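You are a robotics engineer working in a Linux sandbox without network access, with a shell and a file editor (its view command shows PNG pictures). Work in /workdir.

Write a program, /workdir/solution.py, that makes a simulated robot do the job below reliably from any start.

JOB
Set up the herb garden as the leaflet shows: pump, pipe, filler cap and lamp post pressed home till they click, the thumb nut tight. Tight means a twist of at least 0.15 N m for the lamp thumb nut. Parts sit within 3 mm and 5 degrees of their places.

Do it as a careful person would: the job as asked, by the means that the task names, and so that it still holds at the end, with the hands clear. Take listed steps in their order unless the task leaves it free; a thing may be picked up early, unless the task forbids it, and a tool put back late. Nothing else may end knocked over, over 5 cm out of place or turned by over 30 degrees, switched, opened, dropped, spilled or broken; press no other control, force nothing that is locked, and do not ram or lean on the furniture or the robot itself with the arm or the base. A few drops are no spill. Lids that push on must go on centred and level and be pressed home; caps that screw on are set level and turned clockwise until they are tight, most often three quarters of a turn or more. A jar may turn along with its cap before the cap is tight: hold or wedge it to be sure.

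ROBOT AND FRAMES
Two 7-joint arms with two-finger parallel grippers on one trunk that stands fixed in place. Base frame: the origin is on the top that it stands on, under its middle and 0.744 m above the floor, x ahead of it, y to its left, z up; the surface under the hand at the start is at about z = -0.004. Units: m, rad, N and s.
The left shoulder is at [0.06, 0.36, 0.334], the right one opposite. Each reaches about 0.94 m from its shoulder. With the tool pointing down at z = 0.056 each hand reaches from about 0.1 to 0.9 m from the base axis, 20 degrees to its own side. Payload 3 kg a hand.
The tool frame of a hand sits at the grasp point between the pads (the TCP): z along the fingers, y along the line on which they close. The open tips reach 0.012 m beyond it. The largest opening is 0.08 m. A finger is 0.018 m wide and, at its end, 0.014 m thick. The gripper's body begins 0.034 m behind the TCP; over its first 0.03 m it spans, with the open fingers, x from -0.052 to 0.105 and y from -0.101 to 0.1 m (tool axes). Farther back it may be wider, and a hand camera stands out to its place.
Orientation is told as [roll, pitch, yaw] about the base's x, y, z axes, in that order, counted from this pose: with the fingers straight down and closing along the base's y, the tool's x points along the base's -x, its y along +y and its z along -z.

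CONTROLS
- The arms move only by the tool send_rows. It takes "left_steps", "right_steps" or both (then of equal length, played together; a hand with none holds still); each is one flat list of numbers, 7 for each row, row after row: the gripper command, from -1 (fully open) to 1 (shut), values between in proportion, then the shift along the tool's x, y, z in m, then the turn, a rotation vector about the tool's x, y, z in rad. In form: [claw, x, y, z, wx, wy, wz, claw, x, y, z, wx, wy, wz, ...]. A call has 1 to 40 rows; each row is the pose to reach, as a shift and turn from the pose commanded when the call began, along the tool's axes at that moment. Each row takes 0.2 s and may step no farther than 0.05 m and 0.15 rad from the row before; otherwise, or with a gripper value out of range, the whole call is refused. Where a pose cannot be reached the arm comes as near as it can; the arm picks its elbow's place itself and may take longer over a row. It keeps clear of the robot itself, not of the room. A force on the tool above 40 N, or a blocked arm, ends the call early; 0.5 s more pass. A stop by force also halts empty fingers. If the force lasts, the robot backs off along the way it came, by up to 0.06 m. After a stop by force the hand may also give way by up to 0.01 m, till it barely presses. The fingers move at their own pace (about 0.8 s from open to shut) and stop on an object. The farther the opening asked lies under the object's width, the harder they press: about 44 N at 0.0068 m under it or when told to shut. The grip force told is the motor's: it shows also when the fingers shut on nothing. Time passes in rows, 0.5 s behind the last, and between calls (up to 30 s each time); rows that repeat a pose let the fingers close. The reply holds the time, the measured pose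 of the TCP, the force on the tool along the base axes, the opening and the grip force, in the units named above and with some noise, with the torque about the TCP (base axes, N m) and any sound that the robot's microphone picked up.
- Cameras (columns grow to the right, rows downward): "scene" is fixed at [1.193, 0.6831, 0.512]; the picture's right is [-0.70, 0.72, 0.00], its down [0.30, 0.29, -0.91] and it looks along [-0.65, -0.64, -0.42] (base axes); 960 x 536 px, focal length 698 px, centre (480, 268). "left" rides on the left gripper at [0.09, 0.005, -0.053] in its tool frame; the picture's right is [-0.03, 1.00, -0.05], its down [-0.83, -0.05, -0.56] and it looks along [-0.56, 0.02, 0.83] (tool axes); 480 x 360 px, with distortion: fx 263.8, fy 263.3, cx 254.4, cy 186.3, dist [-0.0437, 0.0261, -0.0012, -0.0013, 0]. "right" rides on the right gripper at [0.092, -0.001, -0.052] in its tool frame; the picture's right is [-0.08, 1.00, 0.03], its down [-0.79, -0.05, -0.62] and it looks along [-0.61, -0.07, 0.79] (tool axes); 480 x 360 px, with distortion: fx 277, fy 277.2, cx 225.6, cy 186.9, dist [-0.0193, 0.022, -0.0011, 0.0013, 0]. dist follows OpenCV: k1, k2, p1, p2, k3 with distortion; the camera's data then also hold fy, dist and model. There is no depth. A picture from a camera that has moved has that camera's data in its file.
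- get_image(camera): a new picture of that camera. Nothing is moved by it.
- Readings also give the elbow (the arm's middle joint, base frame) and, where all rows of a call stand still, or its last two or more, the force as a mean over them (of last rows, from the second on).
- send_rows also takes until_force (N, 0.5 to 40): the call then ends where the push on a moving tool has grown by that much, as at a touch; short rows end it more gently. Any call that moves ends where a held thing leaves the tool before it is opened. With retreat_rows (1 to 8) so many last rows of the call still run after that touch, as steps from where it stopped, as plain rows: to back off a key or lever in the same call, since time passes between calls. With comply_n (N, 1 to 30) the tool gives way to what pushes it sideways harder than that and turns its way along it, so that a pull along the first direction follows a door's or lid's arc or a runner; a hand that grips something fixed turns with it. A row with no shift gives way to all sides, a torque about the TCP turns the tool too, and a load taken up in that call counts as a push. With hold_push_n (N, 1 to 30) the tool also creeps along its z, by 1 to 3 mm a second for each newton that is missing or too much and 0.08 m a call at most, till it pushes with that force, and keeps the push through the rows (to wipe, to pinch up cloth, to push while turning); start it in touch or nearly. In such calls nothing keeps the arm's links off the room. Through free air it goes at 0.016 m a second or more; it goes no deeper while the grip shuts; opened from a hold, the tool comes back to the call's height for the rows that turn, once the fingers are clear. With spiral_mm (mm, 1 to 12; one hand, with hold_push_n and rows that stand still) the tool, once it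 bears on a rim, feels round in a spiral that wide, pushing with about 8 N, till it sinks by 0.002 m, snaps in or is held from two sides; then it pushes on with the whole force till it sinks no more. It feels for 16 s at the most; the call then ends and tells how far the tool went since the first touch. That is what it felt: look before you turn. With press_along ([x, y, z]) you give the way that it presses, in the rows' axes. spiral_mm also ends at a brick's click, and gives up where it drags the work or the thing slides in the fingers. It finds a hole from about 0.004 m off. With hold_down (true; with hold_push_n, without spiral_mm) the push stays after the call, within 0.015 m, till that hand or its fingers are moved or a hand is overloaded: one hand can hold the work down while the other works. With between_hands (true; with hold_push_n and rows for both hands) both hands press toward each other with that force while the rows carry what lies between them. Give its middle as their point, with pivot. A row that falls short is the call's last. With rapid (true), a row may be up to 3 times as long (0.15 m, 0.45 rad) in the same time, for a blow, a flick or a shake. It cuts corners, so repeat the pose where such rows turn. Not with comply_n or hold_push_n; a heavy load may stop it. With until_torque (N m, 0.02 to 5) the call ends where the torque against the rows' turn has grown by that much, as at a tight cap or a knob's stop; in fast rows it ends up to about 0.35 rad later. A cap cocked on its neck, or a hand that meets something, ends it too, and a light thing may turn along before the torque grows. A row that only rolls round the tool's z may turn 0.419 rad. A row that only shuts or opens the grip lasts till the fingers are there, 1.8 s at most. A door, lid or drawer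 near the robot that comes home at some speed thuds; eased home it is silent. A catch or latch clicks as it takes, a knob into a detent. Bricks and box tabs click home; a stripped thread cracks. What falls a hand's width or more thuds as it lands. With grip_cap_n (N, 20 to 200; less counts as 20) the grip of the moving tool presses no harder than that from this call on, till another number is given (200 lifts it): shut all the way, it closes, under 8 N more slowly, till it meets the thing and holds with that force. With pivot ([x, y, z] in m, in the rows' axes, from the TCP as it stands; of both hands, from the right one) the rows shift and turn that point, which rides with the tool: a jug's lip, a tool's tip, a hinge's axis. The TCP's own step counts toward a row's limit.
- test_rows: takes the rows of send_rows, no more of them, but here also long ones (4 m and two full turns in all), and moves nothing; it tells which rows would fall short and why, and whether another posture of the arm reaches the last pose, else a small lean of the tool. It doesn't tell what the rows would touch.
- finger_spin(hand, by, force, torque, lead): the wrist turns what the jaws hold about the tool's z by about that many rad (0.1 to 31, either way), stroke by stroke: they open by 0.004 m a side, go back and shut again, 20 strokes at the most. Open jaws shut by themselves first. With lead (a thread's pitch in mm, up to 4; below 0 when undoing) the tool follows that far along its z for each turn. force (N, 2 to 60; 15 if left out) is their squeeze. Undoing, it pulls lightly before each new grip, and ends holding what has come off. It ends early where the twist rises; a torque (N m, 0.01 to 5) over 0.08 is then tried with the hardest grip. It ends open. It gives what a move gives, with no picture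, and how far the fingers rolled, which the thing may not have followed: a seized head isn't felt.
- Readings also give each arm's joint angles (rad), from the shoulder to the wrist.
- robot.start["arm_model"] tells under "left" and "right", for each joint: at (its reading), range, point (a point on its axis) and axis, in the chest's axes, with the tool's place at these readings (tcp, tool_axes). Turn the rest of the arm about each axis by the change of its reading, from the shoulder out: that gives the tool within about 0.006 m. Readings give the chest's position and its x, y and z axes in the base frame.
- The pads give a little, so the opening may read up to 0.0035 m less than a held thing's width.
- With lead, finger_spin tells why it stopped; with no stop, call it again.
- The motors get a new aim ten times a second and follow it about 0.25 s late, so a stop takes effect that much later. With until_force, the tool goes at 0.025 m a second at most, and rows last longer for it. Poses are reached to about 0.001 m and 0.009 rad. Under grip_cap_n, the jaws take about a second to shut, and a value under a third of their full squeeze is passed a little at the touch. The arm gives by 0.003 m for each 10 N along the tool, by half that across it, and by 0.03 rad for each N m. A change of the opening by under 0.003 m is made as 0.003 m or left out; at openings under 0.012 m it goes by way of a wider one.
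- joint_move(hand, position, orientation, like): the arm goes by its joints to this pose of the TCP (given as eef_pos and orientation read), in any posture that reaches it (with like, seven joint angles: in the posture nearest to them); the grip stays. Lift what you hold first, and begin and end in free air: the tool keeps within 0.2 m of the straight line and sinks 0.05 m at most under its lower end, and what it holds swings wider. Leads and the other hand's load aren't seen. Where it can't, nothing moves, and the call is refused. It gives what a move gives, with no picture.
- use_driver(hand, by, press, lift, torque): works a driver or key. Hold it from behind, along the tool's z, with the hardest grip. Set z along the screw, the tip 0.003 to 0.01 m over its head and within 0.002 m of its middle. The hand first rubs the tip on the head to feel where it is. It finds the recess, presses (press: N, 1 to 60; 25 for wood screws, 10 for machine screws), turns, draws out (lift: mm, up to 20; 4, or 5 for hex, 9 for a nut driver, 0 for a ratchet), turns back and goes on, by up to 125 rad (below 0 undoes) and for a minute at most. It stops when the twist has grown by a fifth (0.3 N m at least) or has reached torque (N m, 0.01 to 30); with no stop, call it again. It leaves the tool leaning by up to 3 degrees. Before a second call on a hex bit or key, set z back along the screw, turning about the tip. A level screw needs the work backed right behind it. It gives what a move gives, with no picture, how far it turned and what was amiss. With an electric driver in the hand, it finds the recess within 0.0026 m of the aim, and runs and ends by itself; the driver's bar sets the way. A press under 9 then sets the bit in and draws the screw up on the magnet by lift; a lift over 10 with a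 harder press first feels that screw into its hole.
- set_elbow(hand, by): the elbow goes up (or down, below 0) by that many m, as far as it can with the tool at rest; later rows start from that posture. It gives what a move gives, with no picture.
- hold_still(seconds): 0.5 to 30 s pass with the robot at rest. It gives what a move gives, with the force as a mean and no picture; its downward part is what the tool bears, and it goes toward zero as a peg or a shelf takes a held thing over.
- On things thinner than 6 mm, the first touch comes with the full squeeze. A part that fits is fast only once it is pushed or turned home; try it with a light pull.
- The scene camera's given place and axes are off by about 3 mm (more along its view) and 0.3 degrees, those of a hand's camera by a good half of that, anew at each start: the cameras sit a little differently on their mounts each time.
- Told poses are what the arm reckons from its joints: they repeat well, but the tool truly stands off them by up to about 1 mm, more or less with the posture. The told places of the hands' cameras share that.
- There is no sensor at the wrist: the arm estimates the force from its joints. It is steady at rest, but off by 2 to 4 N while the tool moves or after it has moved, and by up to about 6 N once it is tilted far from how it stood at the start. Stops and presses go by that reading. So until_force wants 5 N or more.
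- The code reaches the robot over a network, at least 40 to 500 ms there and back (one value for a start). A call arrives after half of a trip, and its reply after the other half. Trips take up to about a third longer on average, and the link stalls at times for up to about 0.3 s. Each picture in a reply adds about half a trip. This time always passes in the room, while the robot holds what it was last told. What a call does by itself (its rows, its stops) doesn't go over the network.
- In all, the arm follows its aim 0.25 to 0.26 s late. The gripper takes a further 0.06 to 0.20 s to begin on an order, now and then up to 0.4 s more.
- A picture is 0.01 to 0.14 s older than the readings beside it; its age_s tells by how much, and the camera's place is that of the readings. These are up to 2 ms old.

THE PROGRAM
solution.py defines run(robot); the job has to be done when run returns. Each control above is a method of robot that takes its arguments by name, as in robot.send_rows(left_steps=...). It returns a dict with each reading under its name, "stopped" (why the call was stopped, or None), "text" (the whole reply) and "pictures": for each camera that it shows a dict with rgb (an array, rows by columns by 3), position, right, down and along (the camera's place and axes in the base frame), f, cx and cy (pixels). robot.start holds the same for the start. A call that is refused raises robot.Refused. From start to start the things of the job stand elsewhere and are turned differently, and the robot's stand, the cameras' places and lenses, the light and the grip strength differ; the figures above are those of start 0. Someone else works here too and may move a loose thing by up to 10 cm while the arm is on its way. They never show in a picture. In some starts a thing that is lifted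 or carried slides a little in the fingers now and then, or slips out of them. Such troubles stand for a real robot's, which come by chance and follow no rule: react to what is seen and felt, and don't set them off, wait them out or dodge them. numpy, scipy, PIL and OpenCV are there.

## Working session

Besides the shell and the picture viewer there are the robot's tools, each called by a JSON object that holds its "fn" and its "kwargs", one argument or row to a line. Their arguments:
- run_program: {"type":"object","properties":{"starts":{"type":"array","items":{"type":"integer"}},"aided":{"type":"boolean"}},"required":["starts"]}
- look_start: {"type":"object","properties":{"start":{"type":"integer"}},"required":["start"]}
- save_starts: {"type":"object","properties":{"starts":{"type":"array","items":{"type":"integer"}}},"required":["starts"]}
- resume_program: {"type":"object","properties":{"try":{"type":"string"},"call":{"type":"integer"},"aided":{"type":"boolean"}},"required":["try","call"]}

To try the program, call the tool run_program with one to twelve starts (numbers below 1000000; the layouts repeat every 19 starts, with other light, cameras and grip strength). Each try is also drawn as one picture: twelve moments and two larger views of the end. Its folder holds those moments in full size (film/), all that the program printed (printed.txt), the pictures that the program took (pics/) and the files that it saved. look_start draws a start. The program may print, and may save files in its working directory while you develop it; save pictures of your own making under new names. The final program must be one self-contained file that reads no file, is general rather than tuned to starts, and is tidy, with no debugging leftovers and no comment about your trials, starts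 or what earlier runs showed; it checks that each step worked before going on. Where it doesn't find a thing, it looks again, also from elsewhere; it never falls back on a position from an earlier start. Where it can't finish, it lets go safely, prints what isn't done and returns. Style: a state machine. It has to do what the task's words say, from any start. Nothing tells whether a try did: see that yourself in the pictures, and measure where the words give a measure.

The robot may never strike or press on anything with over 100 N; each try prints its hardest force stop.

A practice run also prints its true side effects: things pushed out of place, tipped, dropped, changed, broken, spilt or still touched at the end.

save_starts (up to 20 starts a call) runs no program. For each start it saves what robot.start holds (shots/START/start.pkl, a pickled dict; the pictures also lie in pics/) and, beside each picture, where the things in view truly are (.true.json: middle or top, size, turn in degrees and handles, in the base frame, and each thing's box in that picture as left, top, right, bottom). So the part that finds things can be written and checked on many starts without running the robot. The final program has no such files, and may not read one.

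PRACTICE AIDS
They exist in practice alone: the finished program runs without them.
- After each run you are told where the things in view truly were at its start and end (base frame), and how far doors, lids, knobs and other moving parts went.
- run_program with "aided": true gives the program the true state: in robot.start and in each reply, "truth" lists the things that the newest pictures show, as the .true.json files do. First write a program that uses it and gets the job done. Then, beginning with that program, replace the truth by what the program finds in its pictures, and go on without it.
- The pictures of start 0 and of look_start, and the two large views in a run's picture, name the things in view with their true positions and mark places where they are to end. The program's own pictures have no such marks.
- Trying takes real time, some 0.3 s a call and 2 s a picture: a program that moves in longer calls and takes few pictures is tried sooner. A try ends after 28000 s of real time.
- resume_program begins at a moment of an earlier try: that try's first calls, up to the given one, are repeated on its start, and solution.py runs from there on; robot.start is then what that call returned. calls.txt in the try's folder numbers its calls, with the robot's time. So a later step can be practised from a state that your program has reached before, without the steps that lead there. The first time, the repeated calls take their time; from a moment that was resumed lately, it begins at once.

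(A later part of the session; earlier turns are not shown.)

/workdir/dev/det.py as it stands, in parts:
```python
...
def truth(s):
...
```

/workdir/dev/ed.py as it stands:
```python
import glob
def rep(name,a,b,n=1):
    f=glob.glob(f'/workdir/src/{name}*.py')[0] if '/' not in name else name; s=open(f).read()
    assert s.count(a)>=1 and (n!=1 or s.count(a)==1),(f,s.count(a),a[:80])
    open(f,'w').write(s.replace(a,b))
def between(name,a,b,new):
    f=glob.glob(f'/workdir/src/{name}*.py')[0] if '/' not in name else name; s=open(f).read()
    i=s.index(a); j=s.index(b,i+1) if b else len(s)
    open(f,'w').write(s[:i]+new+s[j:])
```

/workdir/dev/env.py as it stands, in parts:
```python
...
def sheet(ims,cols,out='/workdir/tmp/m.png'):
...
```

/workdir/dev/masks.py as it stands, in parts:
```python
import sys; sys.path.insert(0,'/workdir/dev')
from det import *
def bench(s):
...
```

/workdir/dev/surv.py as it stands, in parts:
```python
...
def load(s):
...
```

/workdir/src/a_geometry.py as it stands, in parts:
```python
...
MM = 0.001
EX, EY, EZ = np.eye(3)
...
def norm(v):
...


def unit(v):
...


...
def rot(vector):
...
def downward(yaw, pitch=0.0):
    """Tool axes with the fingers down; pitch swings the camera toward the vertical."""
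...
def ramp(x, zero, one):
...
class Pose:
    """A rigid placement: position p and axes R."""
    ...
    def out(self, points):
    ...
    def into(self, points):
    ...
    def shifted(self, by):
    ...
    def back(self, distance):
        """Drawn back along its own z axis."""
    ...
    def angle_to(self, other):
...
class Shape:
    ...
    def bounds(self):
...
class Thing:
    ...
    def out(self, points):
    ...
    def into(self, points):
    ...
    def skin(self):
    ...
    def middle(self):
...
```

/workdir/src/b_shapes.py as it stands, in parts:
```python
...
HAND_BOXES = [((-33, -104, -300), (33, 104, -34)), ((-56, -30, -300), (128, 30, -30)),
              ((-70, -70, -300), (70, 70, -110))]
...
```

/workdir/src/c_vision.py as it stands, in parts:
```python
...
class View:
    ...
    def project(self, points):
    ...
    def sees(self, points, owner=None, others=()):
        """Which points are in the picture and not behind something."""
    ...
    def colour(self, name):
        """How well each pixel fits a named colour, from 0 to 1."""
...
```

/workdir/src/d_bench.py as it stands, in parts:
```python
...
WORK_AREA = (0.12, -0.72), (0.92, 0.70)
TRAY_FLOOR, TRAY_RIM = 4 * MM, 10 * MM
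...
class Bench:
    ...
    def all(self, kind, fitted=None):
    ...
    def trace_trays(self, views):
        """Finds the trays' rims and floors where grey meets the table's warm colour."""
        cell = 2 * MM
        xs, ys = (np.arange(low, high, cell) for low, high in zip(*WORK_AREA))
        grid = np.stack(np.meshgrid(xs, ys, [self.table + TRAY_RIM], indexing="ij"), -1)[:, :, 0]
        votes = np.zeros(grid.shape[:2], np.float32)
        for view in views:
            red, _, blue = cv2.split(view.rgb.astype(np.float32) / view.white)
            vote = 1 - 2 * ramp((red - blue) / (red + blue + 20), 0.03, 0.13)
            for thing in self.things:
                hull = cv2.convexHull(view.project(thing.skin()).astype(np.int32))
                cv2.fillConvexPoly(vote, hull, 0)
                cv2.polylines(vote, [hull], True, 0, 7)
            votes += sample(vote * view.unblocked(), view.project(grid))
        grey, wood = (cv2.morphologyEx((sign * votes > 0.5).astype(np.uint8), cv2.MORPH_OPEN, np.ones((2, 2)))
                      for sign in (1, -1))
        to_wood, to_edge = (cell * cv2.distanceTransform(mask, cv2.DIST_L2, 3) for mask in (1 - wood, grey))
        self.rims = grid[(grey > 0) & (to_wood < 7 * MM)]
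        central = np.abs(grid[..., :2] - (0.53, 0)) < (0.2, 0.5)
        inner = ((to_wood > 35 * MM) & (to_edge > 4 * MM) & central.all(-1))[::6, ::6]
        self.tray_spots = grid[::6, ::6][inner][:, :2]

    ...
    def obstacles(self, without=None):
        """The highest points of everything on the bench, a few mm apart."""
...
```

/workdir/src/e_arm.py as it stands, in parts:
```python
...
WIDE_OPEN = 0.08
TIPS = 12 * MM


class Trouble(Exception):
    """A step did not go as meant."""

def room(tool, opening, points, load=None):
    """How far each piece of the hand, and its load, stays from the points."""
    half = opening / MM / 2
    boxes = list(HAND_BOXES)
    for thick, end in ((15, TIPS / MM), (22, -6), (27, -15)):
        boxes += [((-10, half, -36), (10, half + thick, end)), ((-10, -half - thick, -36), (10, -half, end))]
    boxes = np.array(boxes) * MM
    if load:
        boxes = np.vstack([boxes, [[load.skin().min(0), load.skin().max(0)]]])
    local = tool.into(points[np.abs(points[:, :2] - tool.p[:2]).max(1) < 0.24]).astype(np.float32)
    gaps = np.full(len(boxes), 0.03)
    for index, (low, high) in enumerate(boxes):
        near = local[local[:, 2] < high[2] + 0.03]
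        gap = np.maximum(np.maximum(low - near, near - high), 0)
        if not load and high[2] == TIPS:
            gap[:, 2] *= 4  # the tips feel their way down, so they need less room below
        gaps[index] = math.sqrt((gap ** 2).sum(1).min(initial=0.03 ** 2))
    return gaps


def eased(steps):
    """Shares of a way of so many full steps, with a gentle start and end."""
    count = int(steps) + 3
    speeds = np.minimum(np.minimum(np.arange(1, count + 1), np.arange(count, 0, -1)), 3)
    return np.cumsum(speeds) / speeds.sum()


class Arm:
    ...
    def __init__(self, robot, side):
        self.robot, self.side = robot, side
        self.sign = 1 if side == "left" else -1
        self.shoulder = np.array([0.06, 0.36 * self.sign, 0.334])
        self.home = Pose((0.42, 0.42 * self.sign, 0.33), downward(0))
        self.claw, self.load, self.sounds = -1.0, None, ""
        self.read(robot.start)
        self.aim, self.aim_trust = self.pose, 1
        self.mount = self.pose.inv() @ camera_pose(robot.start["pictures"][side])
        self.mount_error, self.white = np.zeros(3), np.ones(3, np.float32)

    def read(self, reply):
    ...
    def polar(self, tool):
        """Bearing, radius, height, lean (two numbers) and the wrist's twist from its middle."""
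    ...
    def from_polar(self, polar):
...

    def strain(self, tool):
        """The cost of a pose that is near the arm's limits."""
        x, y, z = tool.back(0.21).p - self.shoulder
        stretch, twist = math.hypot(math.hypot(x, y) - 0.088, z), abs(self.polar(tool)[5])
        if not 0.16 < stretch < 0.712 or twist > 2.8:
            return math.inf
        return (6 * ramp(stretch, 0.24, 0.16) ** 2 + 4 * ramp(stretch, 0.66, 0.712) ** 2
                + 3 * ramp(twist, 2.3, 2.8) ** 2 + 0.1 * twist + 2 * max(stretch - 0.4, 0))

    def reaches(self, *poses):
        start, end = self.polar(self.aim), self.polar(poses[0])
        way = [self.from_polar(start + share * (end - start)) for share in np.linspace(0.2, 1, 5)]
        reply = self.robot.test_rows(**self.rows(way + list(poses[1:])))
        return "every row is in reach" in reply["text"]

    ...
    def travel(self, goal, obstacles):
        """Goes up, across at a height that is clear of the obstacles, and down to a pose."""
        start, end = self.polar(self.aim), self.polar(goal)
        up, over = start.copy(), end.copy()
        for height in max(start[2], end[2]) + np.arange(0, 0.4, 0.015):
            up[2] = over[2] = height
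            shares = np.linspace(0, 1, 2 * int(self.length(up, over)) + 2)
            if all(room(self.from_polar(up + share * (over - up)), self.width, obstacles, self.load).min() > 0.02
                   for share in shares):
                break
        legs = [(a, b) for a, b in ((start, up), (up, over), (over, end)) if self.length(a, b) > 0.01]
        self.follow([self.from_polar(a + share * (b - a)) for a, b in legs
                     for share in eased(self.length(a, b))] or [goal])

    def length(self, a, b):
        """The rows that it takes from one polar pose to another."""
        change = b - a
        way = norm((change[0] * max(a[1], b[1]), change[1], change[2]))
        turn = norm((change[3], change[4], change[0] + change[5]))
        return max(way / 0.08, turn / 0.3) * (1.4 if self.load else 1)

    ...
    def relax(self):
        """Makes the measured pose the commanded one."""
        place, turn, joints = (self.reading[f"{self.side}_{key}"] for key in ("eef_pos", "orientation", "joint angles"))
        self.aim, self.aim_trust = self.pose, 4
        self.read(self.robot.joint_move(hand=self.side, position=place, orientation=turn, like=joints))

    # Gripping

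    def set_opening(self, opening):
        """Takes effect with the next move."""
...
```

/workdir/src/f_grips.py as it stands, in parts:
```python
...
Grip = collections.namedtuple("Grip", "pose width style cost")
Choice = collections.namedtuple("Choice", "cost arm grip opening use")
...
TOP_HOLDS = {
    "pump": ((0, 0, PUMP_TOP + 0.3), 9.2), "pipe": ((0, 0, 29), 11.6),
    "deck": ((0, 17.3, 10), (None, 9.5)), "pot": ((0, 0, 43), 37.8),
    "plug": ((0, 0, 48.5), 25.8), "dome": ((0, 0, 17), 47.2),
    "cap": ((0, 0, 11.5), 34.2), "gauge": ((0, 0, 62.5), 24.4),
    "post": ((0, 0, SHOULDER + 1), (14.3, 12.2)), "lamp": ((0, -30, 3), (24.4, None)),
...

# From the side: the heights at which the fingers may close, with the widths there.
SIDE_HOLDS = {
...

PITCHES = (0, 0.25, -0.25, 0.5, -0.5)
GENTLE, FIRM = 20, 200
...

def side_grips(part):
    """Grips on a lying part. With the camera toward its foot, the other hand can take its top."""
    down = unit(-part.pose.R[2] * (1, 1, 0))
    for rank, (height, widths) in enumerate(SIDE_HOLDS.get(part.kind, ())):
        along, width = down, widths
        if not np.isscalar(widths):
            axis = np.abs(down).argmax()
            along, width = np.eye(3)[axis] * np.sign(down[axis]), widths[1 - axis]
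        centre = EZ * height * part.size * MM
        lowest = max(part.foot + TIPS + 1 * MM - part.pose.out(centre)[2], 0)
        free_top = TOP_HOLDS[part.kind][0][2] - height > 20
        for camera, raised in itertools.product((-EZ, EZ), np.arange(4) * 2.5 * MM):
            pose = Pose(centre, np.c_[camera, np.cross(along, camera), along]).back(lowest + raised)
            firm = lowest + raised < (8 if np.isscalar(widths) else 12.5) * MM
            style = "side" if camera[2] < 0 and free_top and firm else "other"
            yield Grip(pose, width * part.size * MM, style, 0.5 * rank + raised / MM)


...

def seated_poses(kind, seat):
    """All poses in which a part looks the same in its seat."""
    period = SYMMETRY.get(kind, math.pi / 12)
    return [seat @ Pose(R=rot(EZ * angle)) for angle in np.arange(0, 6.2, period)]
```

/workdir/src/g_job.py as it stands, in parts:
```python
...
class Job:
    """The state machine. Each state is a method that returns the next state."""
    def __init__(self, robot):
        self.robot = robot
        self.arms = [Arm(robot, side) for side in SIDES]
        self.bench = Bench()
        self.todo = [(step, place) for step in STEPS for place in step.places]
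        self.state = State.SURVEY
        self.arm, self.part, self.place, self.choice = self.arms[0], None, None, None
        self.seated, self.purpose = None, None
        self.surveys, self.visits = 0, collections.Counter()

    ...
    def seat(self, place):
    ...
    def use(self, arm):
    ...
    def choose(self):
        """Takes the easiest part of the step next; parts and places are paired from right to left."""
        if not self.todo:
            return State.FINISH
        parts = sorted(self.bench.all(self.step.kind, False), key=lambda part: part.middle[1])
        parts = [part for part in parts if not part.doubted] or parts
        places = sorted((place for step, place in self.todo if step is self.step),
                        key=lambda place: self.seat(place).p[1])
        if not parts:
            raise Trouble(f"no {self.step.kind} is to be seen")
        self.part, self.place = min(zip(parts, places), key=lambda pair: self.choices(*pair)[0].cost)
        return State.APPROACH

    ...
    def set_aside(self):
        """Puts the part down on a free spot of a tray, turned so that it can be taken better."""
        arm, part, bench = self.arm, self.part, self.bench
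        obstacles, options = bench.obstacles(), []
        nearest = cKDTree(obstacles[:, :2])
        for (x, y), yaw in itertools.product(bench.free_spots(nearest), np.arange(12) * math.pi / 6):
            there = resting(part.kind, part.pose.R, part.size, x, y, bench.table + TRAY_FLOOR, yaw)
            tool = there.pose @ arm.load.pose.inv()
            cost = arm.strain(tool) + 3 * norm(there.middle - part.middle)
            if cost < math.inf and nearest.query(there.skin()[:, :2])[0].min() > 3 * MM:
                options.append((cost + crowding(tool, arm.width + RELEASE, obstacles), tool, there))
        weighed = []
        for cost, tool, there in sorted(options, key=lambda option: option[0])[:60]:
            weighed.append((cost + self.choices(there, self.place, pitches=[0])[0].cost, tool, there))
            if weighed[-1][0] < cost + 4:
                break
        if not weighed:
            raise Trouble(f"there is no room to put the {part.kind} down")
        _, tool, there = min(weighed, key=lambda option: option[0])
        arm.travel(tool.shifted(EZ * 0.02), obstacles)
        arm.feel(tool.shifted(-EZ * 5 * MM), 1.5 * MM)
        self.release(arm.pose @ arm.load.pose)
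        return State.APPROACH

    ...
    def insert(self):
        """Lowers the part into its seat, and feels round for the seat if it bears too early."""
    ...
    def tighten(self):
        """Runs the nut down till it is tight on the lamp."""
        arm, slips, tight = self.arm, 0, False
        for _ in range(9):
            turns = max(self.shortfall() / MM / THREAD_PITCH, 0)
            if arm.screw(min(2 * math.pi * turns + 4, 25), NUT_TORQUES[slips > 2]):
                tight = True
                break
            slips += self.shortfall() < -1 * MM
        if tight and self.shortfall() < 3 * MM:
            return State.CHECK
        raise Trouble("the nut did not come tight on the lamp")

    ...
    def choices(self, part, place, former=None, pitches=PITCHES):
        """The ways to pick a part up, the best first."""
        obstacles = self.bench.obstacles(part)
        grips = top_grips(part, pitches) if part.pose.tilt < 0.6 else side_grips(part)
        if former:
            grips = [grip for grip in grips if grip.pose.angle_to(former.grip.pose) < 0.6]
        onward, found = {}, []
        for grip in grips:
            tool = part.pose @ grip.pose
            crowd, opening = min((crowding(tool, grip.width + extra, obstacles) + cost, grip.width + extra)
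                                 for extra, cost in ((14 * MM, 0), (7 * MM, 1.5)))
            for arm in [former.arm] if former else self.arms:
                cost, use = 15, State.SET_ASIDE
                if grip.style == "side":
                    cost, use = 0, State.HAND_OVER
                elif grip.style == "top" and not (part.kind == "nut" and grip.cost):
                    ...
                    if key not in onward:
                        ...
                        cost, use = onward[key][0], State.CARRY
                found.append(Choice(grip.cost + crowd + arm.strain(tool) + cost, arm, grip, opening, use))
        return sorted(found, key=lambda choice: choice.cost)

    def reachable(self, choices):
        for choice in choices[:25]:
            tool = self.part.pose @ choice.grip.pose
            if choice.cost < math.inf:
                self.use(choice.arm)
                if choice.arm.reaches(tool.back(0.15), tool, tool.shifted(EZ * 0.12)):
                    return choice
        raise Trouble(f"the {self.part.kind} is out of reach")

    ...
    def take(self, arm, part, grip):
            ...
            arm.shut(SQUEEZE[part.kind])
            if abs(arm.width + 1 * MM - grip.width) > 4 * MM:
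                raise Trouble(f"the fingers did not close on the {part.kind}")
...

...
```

```bash
cd /workdir && cp -r src tmp/src_024 && cat > tmp/p.py <<'E'
import sys; sys.path.insert(0,'/workdir/dev')
from ed import *
# --- arm
between('e','def room(','def eased(','''def room(tool, opening, points, load=None, closing=False):
    """How far each piece of the hand, its load or the way of its closing fingers stays from the points."""
    half = opening / MM / 2
    inner = 0 if closing else half
    boxes = list(HAND_BOXES)
    for thick, end in ((15, TIPS / MM), (22, -6), (27, -15)):
        boxes += [((-10, inner, -36), (10, half + thick, end)), ((-10, -half - thick, -36), (10, -inner, end))]
    boxes = np.array(boxes) * MM
    if load:
        boxes = np.vstack([boxes, [[load.skin().min(0), load.skin().max(0)]]])
    local = tool.into(points[np.abs(points[:, :2] - tool.p[:2]).max(1) < 0.24]).astype(np.float32)
    gaps = np.full(len(boxes), AMPLE)
    for index, (low, high) in enumerate(boxes):
        near = local[local[:, 2] < high[2] + AMPLE]
        gap = np.maximum(np.maximum(low - near, near - high), 0)
        if not load and high[2] == TIPS:
            gap[:, 2] *= 3  # the tips feel their way down, so they need less room below
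        gaps[index] = math.sqrt((gap ** 2).sum(1).min(initial=AMPLE ** 2))
    return gaps


''')
rep('e','TIPS = 12 * MM\n','''TIPS = 12 * MM
AMPLE = 30 * MM
UPPER_ARM, FOREARM, WRIST_OFFSET, WRIST_TO_TOOL = 0.3266, 0.3928, 0.088, 0.21
''')
rep('e','Pose((0.42, 0.42 * self.sign, 0.33), downward(0))','Pose((0.44, 0.58 * self.sign, 0.31), downward(0))')
between('e','    def strain(','    def reaches(','''    def forearm(self, tool):
        """The forearm with the elbow up: z from the wrist to the elbow, y to the side where it bulges."""
        flange, along = tool.back(WRIST_TO_TOOL).p, tool.R[:, 2]
        hinge = unit(np.cross(along, (flange - self.shoulder) * (1, 1, 0)))
        wrist = flange - WRIST_OFFSET * np.cross(hinge, along)
        stretch, inward = norm(self.shoulder - wrist), unit(self.shoulder - wrist)
        rise = math.acos(min((FOREARM ** 2 + stretch ** 2 - UPPER_ARM ** 2) / (2 * FOREARM * stretch), 1))
        side = unit(np.cross(EZ, inward))
        upward = rot(-side * rise) @ inward
        return Pose(wrist, np.c_[np.cross(side, upward), side, upward])

    def forearm_room(self, tool, points):
        forearm = self.forearm(tool)
        x, y, z = forearm.into(points[points[:, 2] > forearm.p[2] - 0.1]).T
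        radial, sideways = np.hypot(x, np.minimum(z, 0)) - 0.065, np.maximum(y - 0.135, -0.065 - y)
        return np.hypot(np.maximum(radial, 0), np.maximum(sideways, 0)).min(initial=AMPLE)

    def strain(self, tool, obstacles):
        """The cost of a pose that is near the arm's limits, near the other arm or tight for the forearm."""
        stretch, twist = norm(self.forearm(tool).p - self.shoulder), abs(self.polar(tool)[5])
        across, gap = -self.sign * tool.p[1], self.forearm_room(tool, obstacles)
        if not 0.16 < stretch < 0.712 or twist > 2.8 or across > 0.32 or gap < 5 * MM:
            return math.inf
        return (6 * ramp(stretch, 0.24, 0.16) ** 2 + 4 * ramp(stretch, 0.66, 0.712) ** 2
                + 3 * ramp(twist, 2.3, 2.8) ** 2 + 0.1 * twist + 2 * max(stretch - 0.4, 0)
                + 10 * ramp(across, 0.12, 0.32) + 10 * ramp(gap, AMPLE, 0))

''')
rep('e','''        start, end = self.polar(self.aim), self.polar(goal)
        up, over = start.copy(), end.copy()
        for height in max(start[2], end[2]) + np.arange(0, 0.4, 0.015):
            up[2] = over[2] = height
            shares = np.linspace(0, 1, 2 * int(self.length(up, over)) + 2)
            if all(room(self.from_polar(up + share * (over - up)), self.width, obstacles, self.load).min() > 0.02
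                   for share in shares):
                break
''','''        self.lift_elbow()
        start, end = self.polar(self.aim), self.polar(goal)
        up, over = start.copy(), end.copy()
        for height in max(start[2], end[2]) + np.arange(0, 0.4, 0.015):
            up[2] = over[2] = height
            way = map(self.from_polar, np.linspace(up, over, 2 * int(self.length(up, over)) + 2))
            if all(min(*room(tool, self.width, obstacles, self.load), self.forearm_room(tool, obstacles)) > 0.02
                   for tool in way):
                break
''')
rep('e','''    def length(self''','''    def lift_elbow(self):
        highest = self.forearm(self.pose).out(EZ * FOREARM)[2]
        sag = float(highest - self.reading[self.side + "_elbow"][2])
        if sag > 0.03 and self.pose.R[2, 2] < -0.95:
            self.read(self.robot.set_elbow(hand=self.side, by=sag))
            self.aim_trust = 0

    def length(self''')
rep('e','''        self.read(self.robot.joint_move(hand=self.side, position=place, orientation=turn, like=joints))
''','''        try:
            self.read(self.robot.joint_move(hand=self.side, position=place, orientation=turn, like=joints))
        except self.robot.Refused:
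            self.aim_trust = 0
''')
# --- grips
between('f','# From the side:','PITCHES =','''# From the side: the heights at which the fingers may close, the best first, with the widths there.
SIDE_HOLDS = {
    "pump": [(17, (44.8, 36.8))],
    "pipe": [(6, 19.2), (30, 11.6)],
    "post": [(z, (22.4, 16.3)) for z in (90, 110, 70, 130, 50, 143, 30, 10, 158)] + [(178, (14.3, 12.2))],
}

''')
between('f','def side_grips(','def seated_poses(','''def side_grips(part, pitches):
    """Grips on a lying part. With the camera toward its foot, the other hand can take its top."""
    scale = part.size * MM
    down = unit(-part.pose.R[2] * (1, 1, 0))
    for rank, (height, widths) in enumerate(SIDE_HOLDS.get(part.kind, ())):
        along, width = down, widths
        if not np.isscalar(widths):
            axis = np.abs(down).argmax()
            along, width = np.eye(3)[axis] * np.sign(down[axis]), widths[1 - axis]
        free_top = TOP_HOLDS[part.kind][0][2] - height > 20
        for camera, pitch in itertools.product((-EZ, EZ), pitches):
            axes = np.c_[camera, np.cross(along, camera), along] @ rot(EY * pitch)
            for pose, under in depths(part, Pose(EZ * height * scale, axes), pitch):
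                if under > (1 * MM if np.isscalar(widths) else -3 * MM):
                    style = "side" if camera[2] < 0 and free_top else "other"
                    yield Grip(pose, width * scale, style, 0.5 * rank + 12 * abs(pitch) + max(7 - under / MM, 0))
    length = part.shape.bounds[1, 2] * scale
    if length < 0.066:
        for closing, aside in itertools.product((-EZ, EZ), (0, -5 * MM, 5 * MM)):
            camera = np.cross(closing, down)
            for pose, under in depths(part, Pose(EZ * length / 2 + aside * camera, np.c_[camera, closing, down]), 0):
                if under > 1 * MM:
                    yield Grip(pose, length, "other", 3 + abs(aside) / MM + max(4 - under / MM, 0))


def depths(part, centred, pitch):
    """A grip at several heights over the ground, each with how far the tips come under the part's axis."""
    tips = TIPS * math.cos(pitch) + 9 * MM * abs(math.sin(pitch))
    deepest = min(part.pose.out(centred.p)[2] - part.foot - 1 * MM, tips)
    for under in deepest - np.arange(5) * 2 * MM:
        yield centred.shifted(part.pose.R[2] * (tips - under)), under


def crowding(tool, opening, obstacles, closing=False):
    """The cost of a pose that leaves the hand little room."""
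    gaps = room(tool, opening, obstacles, closing=closing)
    if gaps.min() < 0.5 * MM or gaps[:len(HAND_BOXES)].min() < 2 * MM:
        return math.inf
    return 5 * (ramp(gaps, 8 * MM, 0) ** 2).sum()


''')
rep('g','else side_grips(part)','else side_grips(part, pitches)')
rep('g','''            crowd, opening = min((crowding(tool, grip.width + extra, obstacles) + cost, grip.width + extra)
                                 for extra, cost in ((14 * MM, 0), (7 * MM, 1.5)))
''','''            crowd, opening = min((crowding(tool, grip.width + extra, nearby, True) + cost, grip.width + extra)
                                 for extra, cost in ((14 * MM, 0), (7 * MM, 1.5)))
            if crowd == math.inf:
                continue
            crowd += sum(12 * ramp(norm(tool.p - failed.p) / 0.03 + tool.angle_to(failed), 1, 0)
                         for failed in self.failures)
''')
rep('g','''        onward, found = {}, []
''','''        nearby = obstacles[np.abs(obstacles - part.middle)[:, :2].max(1) < 0.28]
        onward, found = {}, []
''')
rep('g','''                found.append(Choice(grip.cost + crowd + arm.strain(tool) + cost, arm, grip, opening, use))
        return sorted(found, key=lambda choice: choice.cost)
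''','''                found.append(Choice(grip.cost + crowd + arm.strain(tool, obstacles) + cost, arm, grip, opening, use))
        return sorted((choice for choice in found if choice.cost < math.inf), key=lambda choice: choice.cost)

    def difficulty(self, part, place, pitches=PITCHES):
        return min((choice.cost for choice in self.choices(part, place, None, pitches)), default=200)
''')
rep('g','key=lambda pair: self.choices(*pair)[0].cost','key=lambda pair: self.difficulty(*pair)')
rep('g','self.choices(there, self.place, pitches=[0])[0].cost','self.difficulty(there, self.place, [0])')
rep('g','cost = arm.strain(tool) + 3 *','cost = arm.strain(tool, obstacles) + 3 *')
rep('g','cost = arm.strain(tool)\n','cost = arm.strain(tool, obstacles)\n')
rep('g','''            if choice.cost < math.inf:
                self.use(choice.arm)
                if choice.arm.reaches(tool.back(0.15), tool, tool.shifted(EZ * 0.12)):
                    return choice
''','''            self.use(choice.arm)
            if choice.arm.reaches(tool.back(0.15), tool, tool.shifted(EZ * 0.12)):
                return choice
''')
rep('g','self.surveys, self.visits = 0, collections.Counter()','self.surveys, self.visits, self.failures = 0, collections.Counter(), []')
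rep('g','NUT_TORQUES[slips > 2]','NUT_TORQUES[int(slips > 2)]')
rep('g','if abs(arm.width + 1 * MM - grip.width) > 4 * MM:','if not -3.5 * MM < arm.width - grip.width < 0.8 * MM:')
# --- trays
rep('d','''        self.rims = grid[(grey > 0) & (to_wood < 7 * MM)]
''','''        hidden = np.zeros_like(grey)
        for contour in cv2.findContours(grey, cv2.RETR_EXTERNAL, cv2.CHAIN_APPROX_SIMPLE)[0]:
            centre, sides, angle = cv2.minAreaRect(contour)
            if min(sides) * cell > 0.06:
                corners = cv2.boxPoints((centre, np.subtract(sides, 2).tolist(), angle))
                cv2.polylines(hidden, [corners.round().astype(np.int32)], True, 1, 2)
        self.rims = grid[np.where(np.abs(votes) > 0.5, (grey > 0) & (to_wood < 7 * MM), hidden > 0)]
''')
E
python3 tmp/p.py && cat > tmp/t.py <<'E'
import sys; sys.path.insert(0,'/workdir/dev')
from masks import *
ims=[]
for s in range(19):
    views,st,info=load(s); B=bench(s); T=truth(s)
    tt=[t for t in T if 'tank' in t['name']][0]['foot_top_z'][0]; td=[t for t in T if 'deck' in t['name']][0]['foot_top_z'][0]
    med=np.median([t.foot for t in B.things if t.kind not in('tank','leaflet')])
    print(s,f"table {(B.table-tt)*1e3:.1f} med {(med-td)*1e3:.1f} deck {(B.all('deck')[0].foot-td)*1e3:.1f}",end=' | ')
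    B.trace_trays(views); pickle.dump((B.size,B.table,B.rims,B.tray_spots),open(f'/workdir/tmp/bench{s}.pkl','wb'))
    im=np.zeros((300,600,3),np.uint8); o=B.obstacles(); q=((o[:,:2]-(0.2,-.6))/.002).astype(int); k=(q>=0).all(1)&(q<(300,600)).all(1); im[q[k,0],q[k,1]]=(0,160,0)
    q=((B.rims[:,:2]-(0.2,-.6))/.002+.5).astype(int); k=(q>=0).all(1)&(q<(300,600)).all(1); im[q[k,0],q[k,1]]=255
    ims.append(cv2.resize(im,None,fx=.55,fy=.55,interpolation=cv2.INTER_AREA))
sheet(ims,4)
E
python3 tmp/t.py
```

```text
0 table -0.1 med -0.2 deck 0.4 | 1 table 2.6 med 0.7 deck 0.3 | 2 table 1.2 med 0.0 deck 0.7 | 3 table -0.5 med -1.0 deck 0.9 | 4 table -0.4 med -1.8 deck 0.1 | 5 table 0.2 med 0.4 deck 1.3 | 6 table 3.5 med 0.1 deck 1.7 | 7 table 0.1 med -1.1 deck -0.4 | 8 table 0.8 med -0.4 deck -0.9 | 9 table -0.9 med -1.0 deck -0.1 | 10 table 0.7 med 0.8 deck 1.1 | 11 table 1.0 med -0.4 deck 0.5 | 12 table 0.2 med -0.7 deck 0.0 | 13 table -0.3 med -0.7 deck 0.0 | 14 table -0.4 med -0.6 deck 0.2 | 15 table -1.5 med -1.6 deck 0.2 | 16 table -0.0 med -0.1 deck 1.1 | 17 table 1.3 med 0.6 deck 0.3 | 18 table 0.4 med -0.4 deck 0.8 | 
```

View /workdir/tmp/m.png

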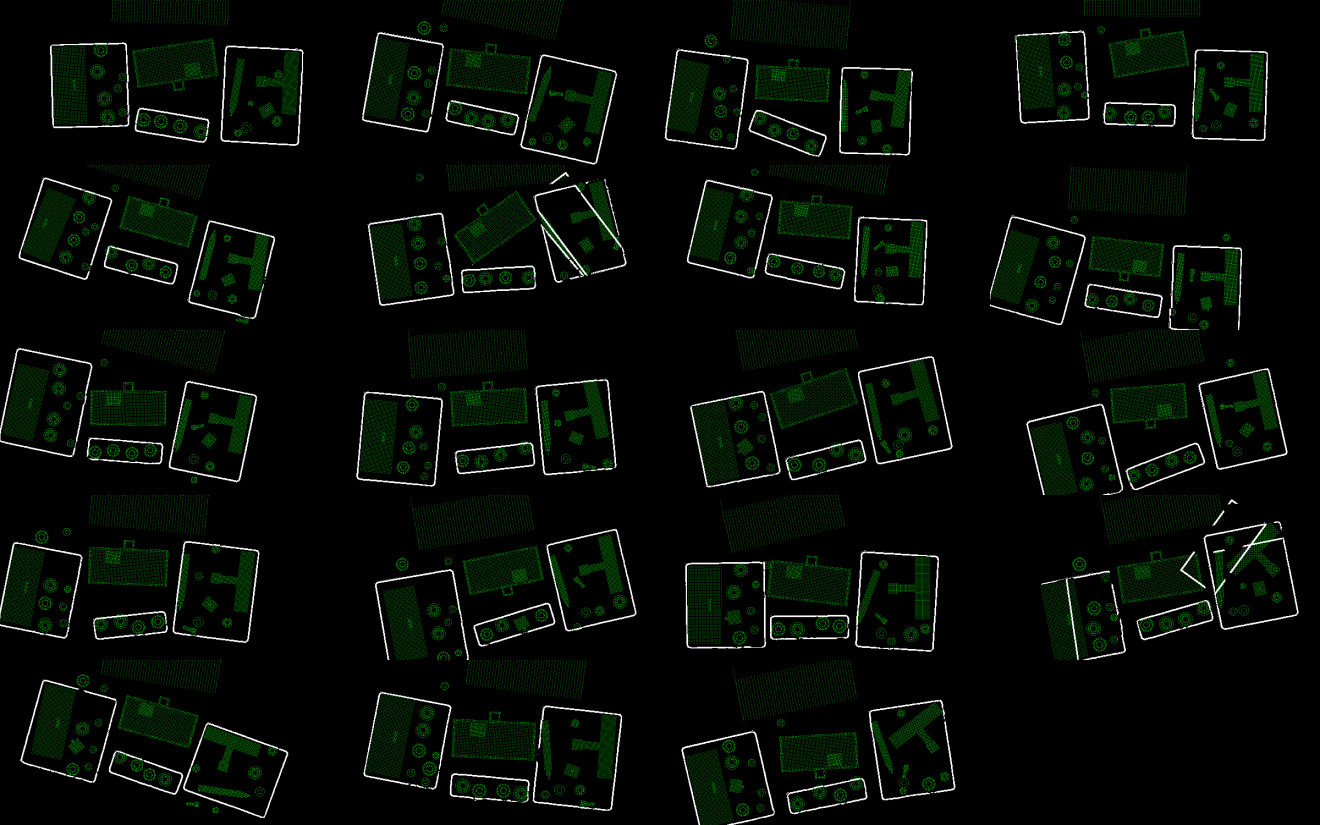

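```bash
cd /workdir && cat > tmp/p.py <<'E'
import sys; sys.path.insert(0,'/workdir/dev')
from ed import *
between('d','        hidden = np.zeros_like(grey)','        central =','''        covered, outlines = grey.copy(), np.zeros_like(grey)
        for thing in loose:
            footprint = ((thing.skin()[:, :2] - WORK_AREA[0]) / cell)[:, ::-1].astype(np.int32)
            cv2.polylines(covered, [cv2.convexHull(footprint)], True, 1, 12)
        count, labels = cv2.connectedComponents(covered * (1 - wood), connectivity=4)
        for label in range(1, count):
            cells = np.argwhere((labels == label) & (grey > 0))[:, ::-1].astype(np.int32)
            if len(cells) * cell ** 2 > 0.002:
                centre, sides, angle = cv2.minAreaRect(cells)
                corners = cv2.boxPoints((centre, np.subtract(sides, 2).tolist(), angle))
                cv2.polylines(outlines, [corners.round().astype(np.int32)], True, 1, 2)
        self.rims = grid[np.where(np.abs(votes) > 0.5, (grey > 0) & (to_wood < 7 * MM), outlines > 0)]
''')
rep('d','''        """Finds the trays' rims and floors where grey meets the table's warm colour."""
''','''        """Finds the trays where grey meets the table's warm colour. Their rims run on behind the parts."""
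        loose = [thing for thing in self.things if thing.kind not in ("tank", "leaflet")]
        floors = self.table + TRAY_FLOOR, self.all("deck")[0].foot, np.median([thing.foot for thing in loose])
        self.table = np.median(floors) - TRAY_FLOOR
''')
E
python3 tmp/p.py && python3 tmp/t.py >/dev/null && cat > dev/plan.py <<'E'
import sys; sys.path.insert(0,'/workdir/dev')
from masks import *
class R: pass
def mk(s):
    r=R(); r.start=pickle.load(open(f'/workdir/shots/{s}/start.pkl','rb')); j=Job(r); j.bench=bench(s); return j
if __name__=='__main__':
  for s in map(int,sys.argv[1:]):
    j=mk(s); out=[]; t0=time.time()
    while j.todo:
        try: j.choose()
        except Trouble as e: out.append(str(e)); j.todo.pop(0); continue
        c=j.choices(j.part,j.place); k=j.part.kind
        if not c: out.append(f'{k}:NONE')
        elif c[0].cost>8 or k in('post','pipe'):
            c=c[0]; t=j.part.pose@c.grip.pose
            out.append(f"{k}:{c.cost:.0f}{c.arm.side[0]}/{c.use.value[0]}/z{c.grip.pose.p[2]*1e3:.0f}/g{c.grip.cost:.0f}/t{math.acos(min(1,-t.R[2,2])):.1f}")
        j.part.pose=j.seat(j.place); j.part.fitted=True; j.todo.remove((j.step,j.place))
    print(s,f'{time.time()-t0:.0f}s',*out,flush=True)
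E
(OMP_NUM_THREADS=1 python3 dev/plan.py 0 1 2 3 4 5 6 7 8 9 > tmp/d1.txt 2>&1 & OMP_NUM_THREADS=1 python3 dev/plan.py 10 11 12 13 14 15 16 17 18 > tmp/d2.txt 2>&1; wait; cat tmp/d1.txt tmp/d2.txt)
```

```text
0 34s pipe:0l/c/z42/g0/t0.0 no plug is to be seen post:3l/h/z136/g2/t0.0
1 39s pipe:10l/h/z5/g4/t0.4 post:10l/h/z31/g9/t0.0
2 34s pipe:3l/h/z5/g3/t0.1 post:11l/h/z66/g9/t0.0
3 32s pipe:0l/h/z5/g0/t0.1 post:8l/h/z88/g8/t0.0
4 30s pipe:21l/s/z21/g3/t0.1 post:13l/h/z46/g10/t0.0
5 31s pipe:3l/h/z5/g0/t0.1 post:1l/h/z69/g1/t0.0 nut:21l/s/z18/g4/t0.5
6 35s pipe:23l/s/z27/g4/t0.1 post:11l/h/z102/g8/t0.0
7 31s pipe:9l/h/z5/g2/t0.1 cap:8l/c/z23/g0/t0.0 post:11l/h/z133/g8/t0.1
8 32s pipe:4r/h/z5/g3/t0.3 post:17l/h/z139/g16/t0.5
9 34s pipe:11l/h/z5/g6/t0.1 post:8l/h/z127/g8/t0.0
10 36s pump:NONE pipe:NONE post:6l/h/z115/g6/t0.0 lamp:10r/c/z15/g0/t0.0
11 35s pipe:3l/h/z5/g0/t0.1 post:10l/h/z106/g8/t0.0 nut:10l/c/z15/g0/t0.0
12 34s pipe:20l/s/z23/g3/t0.1 post:18l/h/z146/g14/t0.5 nut:9r/c/z15/g0/t0.0
13 29s pump:14l/h/z16/g6/t0.5 pipe:17l/s/z29/g1/t0.1 dome:19r/s/z31/g4/t0.5 post:10l/h/z126/g9/t0.0
14 29s pump:10r/h/z18/g4/t0.2 pipe:19l/s/z30/g4/t0.4 post:26l/s/z10/g10/t0.5
15 32s pipe:0l/c/z42/g0/t0.0 post:27l/s/z187/g11/t0.0 nut:16r/c/z15/g0/t0.0
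16 34s pump:21r/s/z24/g3/t0.0 pipe:10l/h/z5/g6/t0.6 post:2l/h/z105/g0/t0.1 nut:19l/s/z18/g4/t0.5
17 33s pipe:15l/h/z5/g8/t0.4 dome:19r/s/z33/g4/t0.5 post:10l/h/z152/g8/t0.5
18 29s pipe:0l/h/z5/g0/t0.1 post:11l/h/z142/g8/t0.5
```

```bash
cd /workdir && cat > tmp/t2.py <<'E'
import sys; sys.path.insert(0,'/workdir/dev')
from masks import *
ims=[]
for s,k in ((10,'pipe'),(10,'pump'),(13,'pipe'),(6,'pipe'),(14,'pipe'),(5,'nut'),(16,'nut'),(0,'nut')):
    views,st,info=load(s); B=bench(s); t=B.all(k)[0]
    v=min([v for v in views if v.sees(t.middle[None])[0]],key=lambda v:norm(v.pose.p-t.middle))
    c=v.project(t.middle); im=cv2.getRectSubPix(v.rgb,(150,150),(float(c[0]),float(c[1]))); im=cv2.resize(im,None,fx=2,fy=2,interpolation=cv2.INTER_CUBIC); cv2.putText(im,f'{s}{k}',(3,20),0,.7,(255,255,0),2); ims.append(im)
sheet(ims,4)
E
python3 tmp/t2.py
```

```text
(no output)
```

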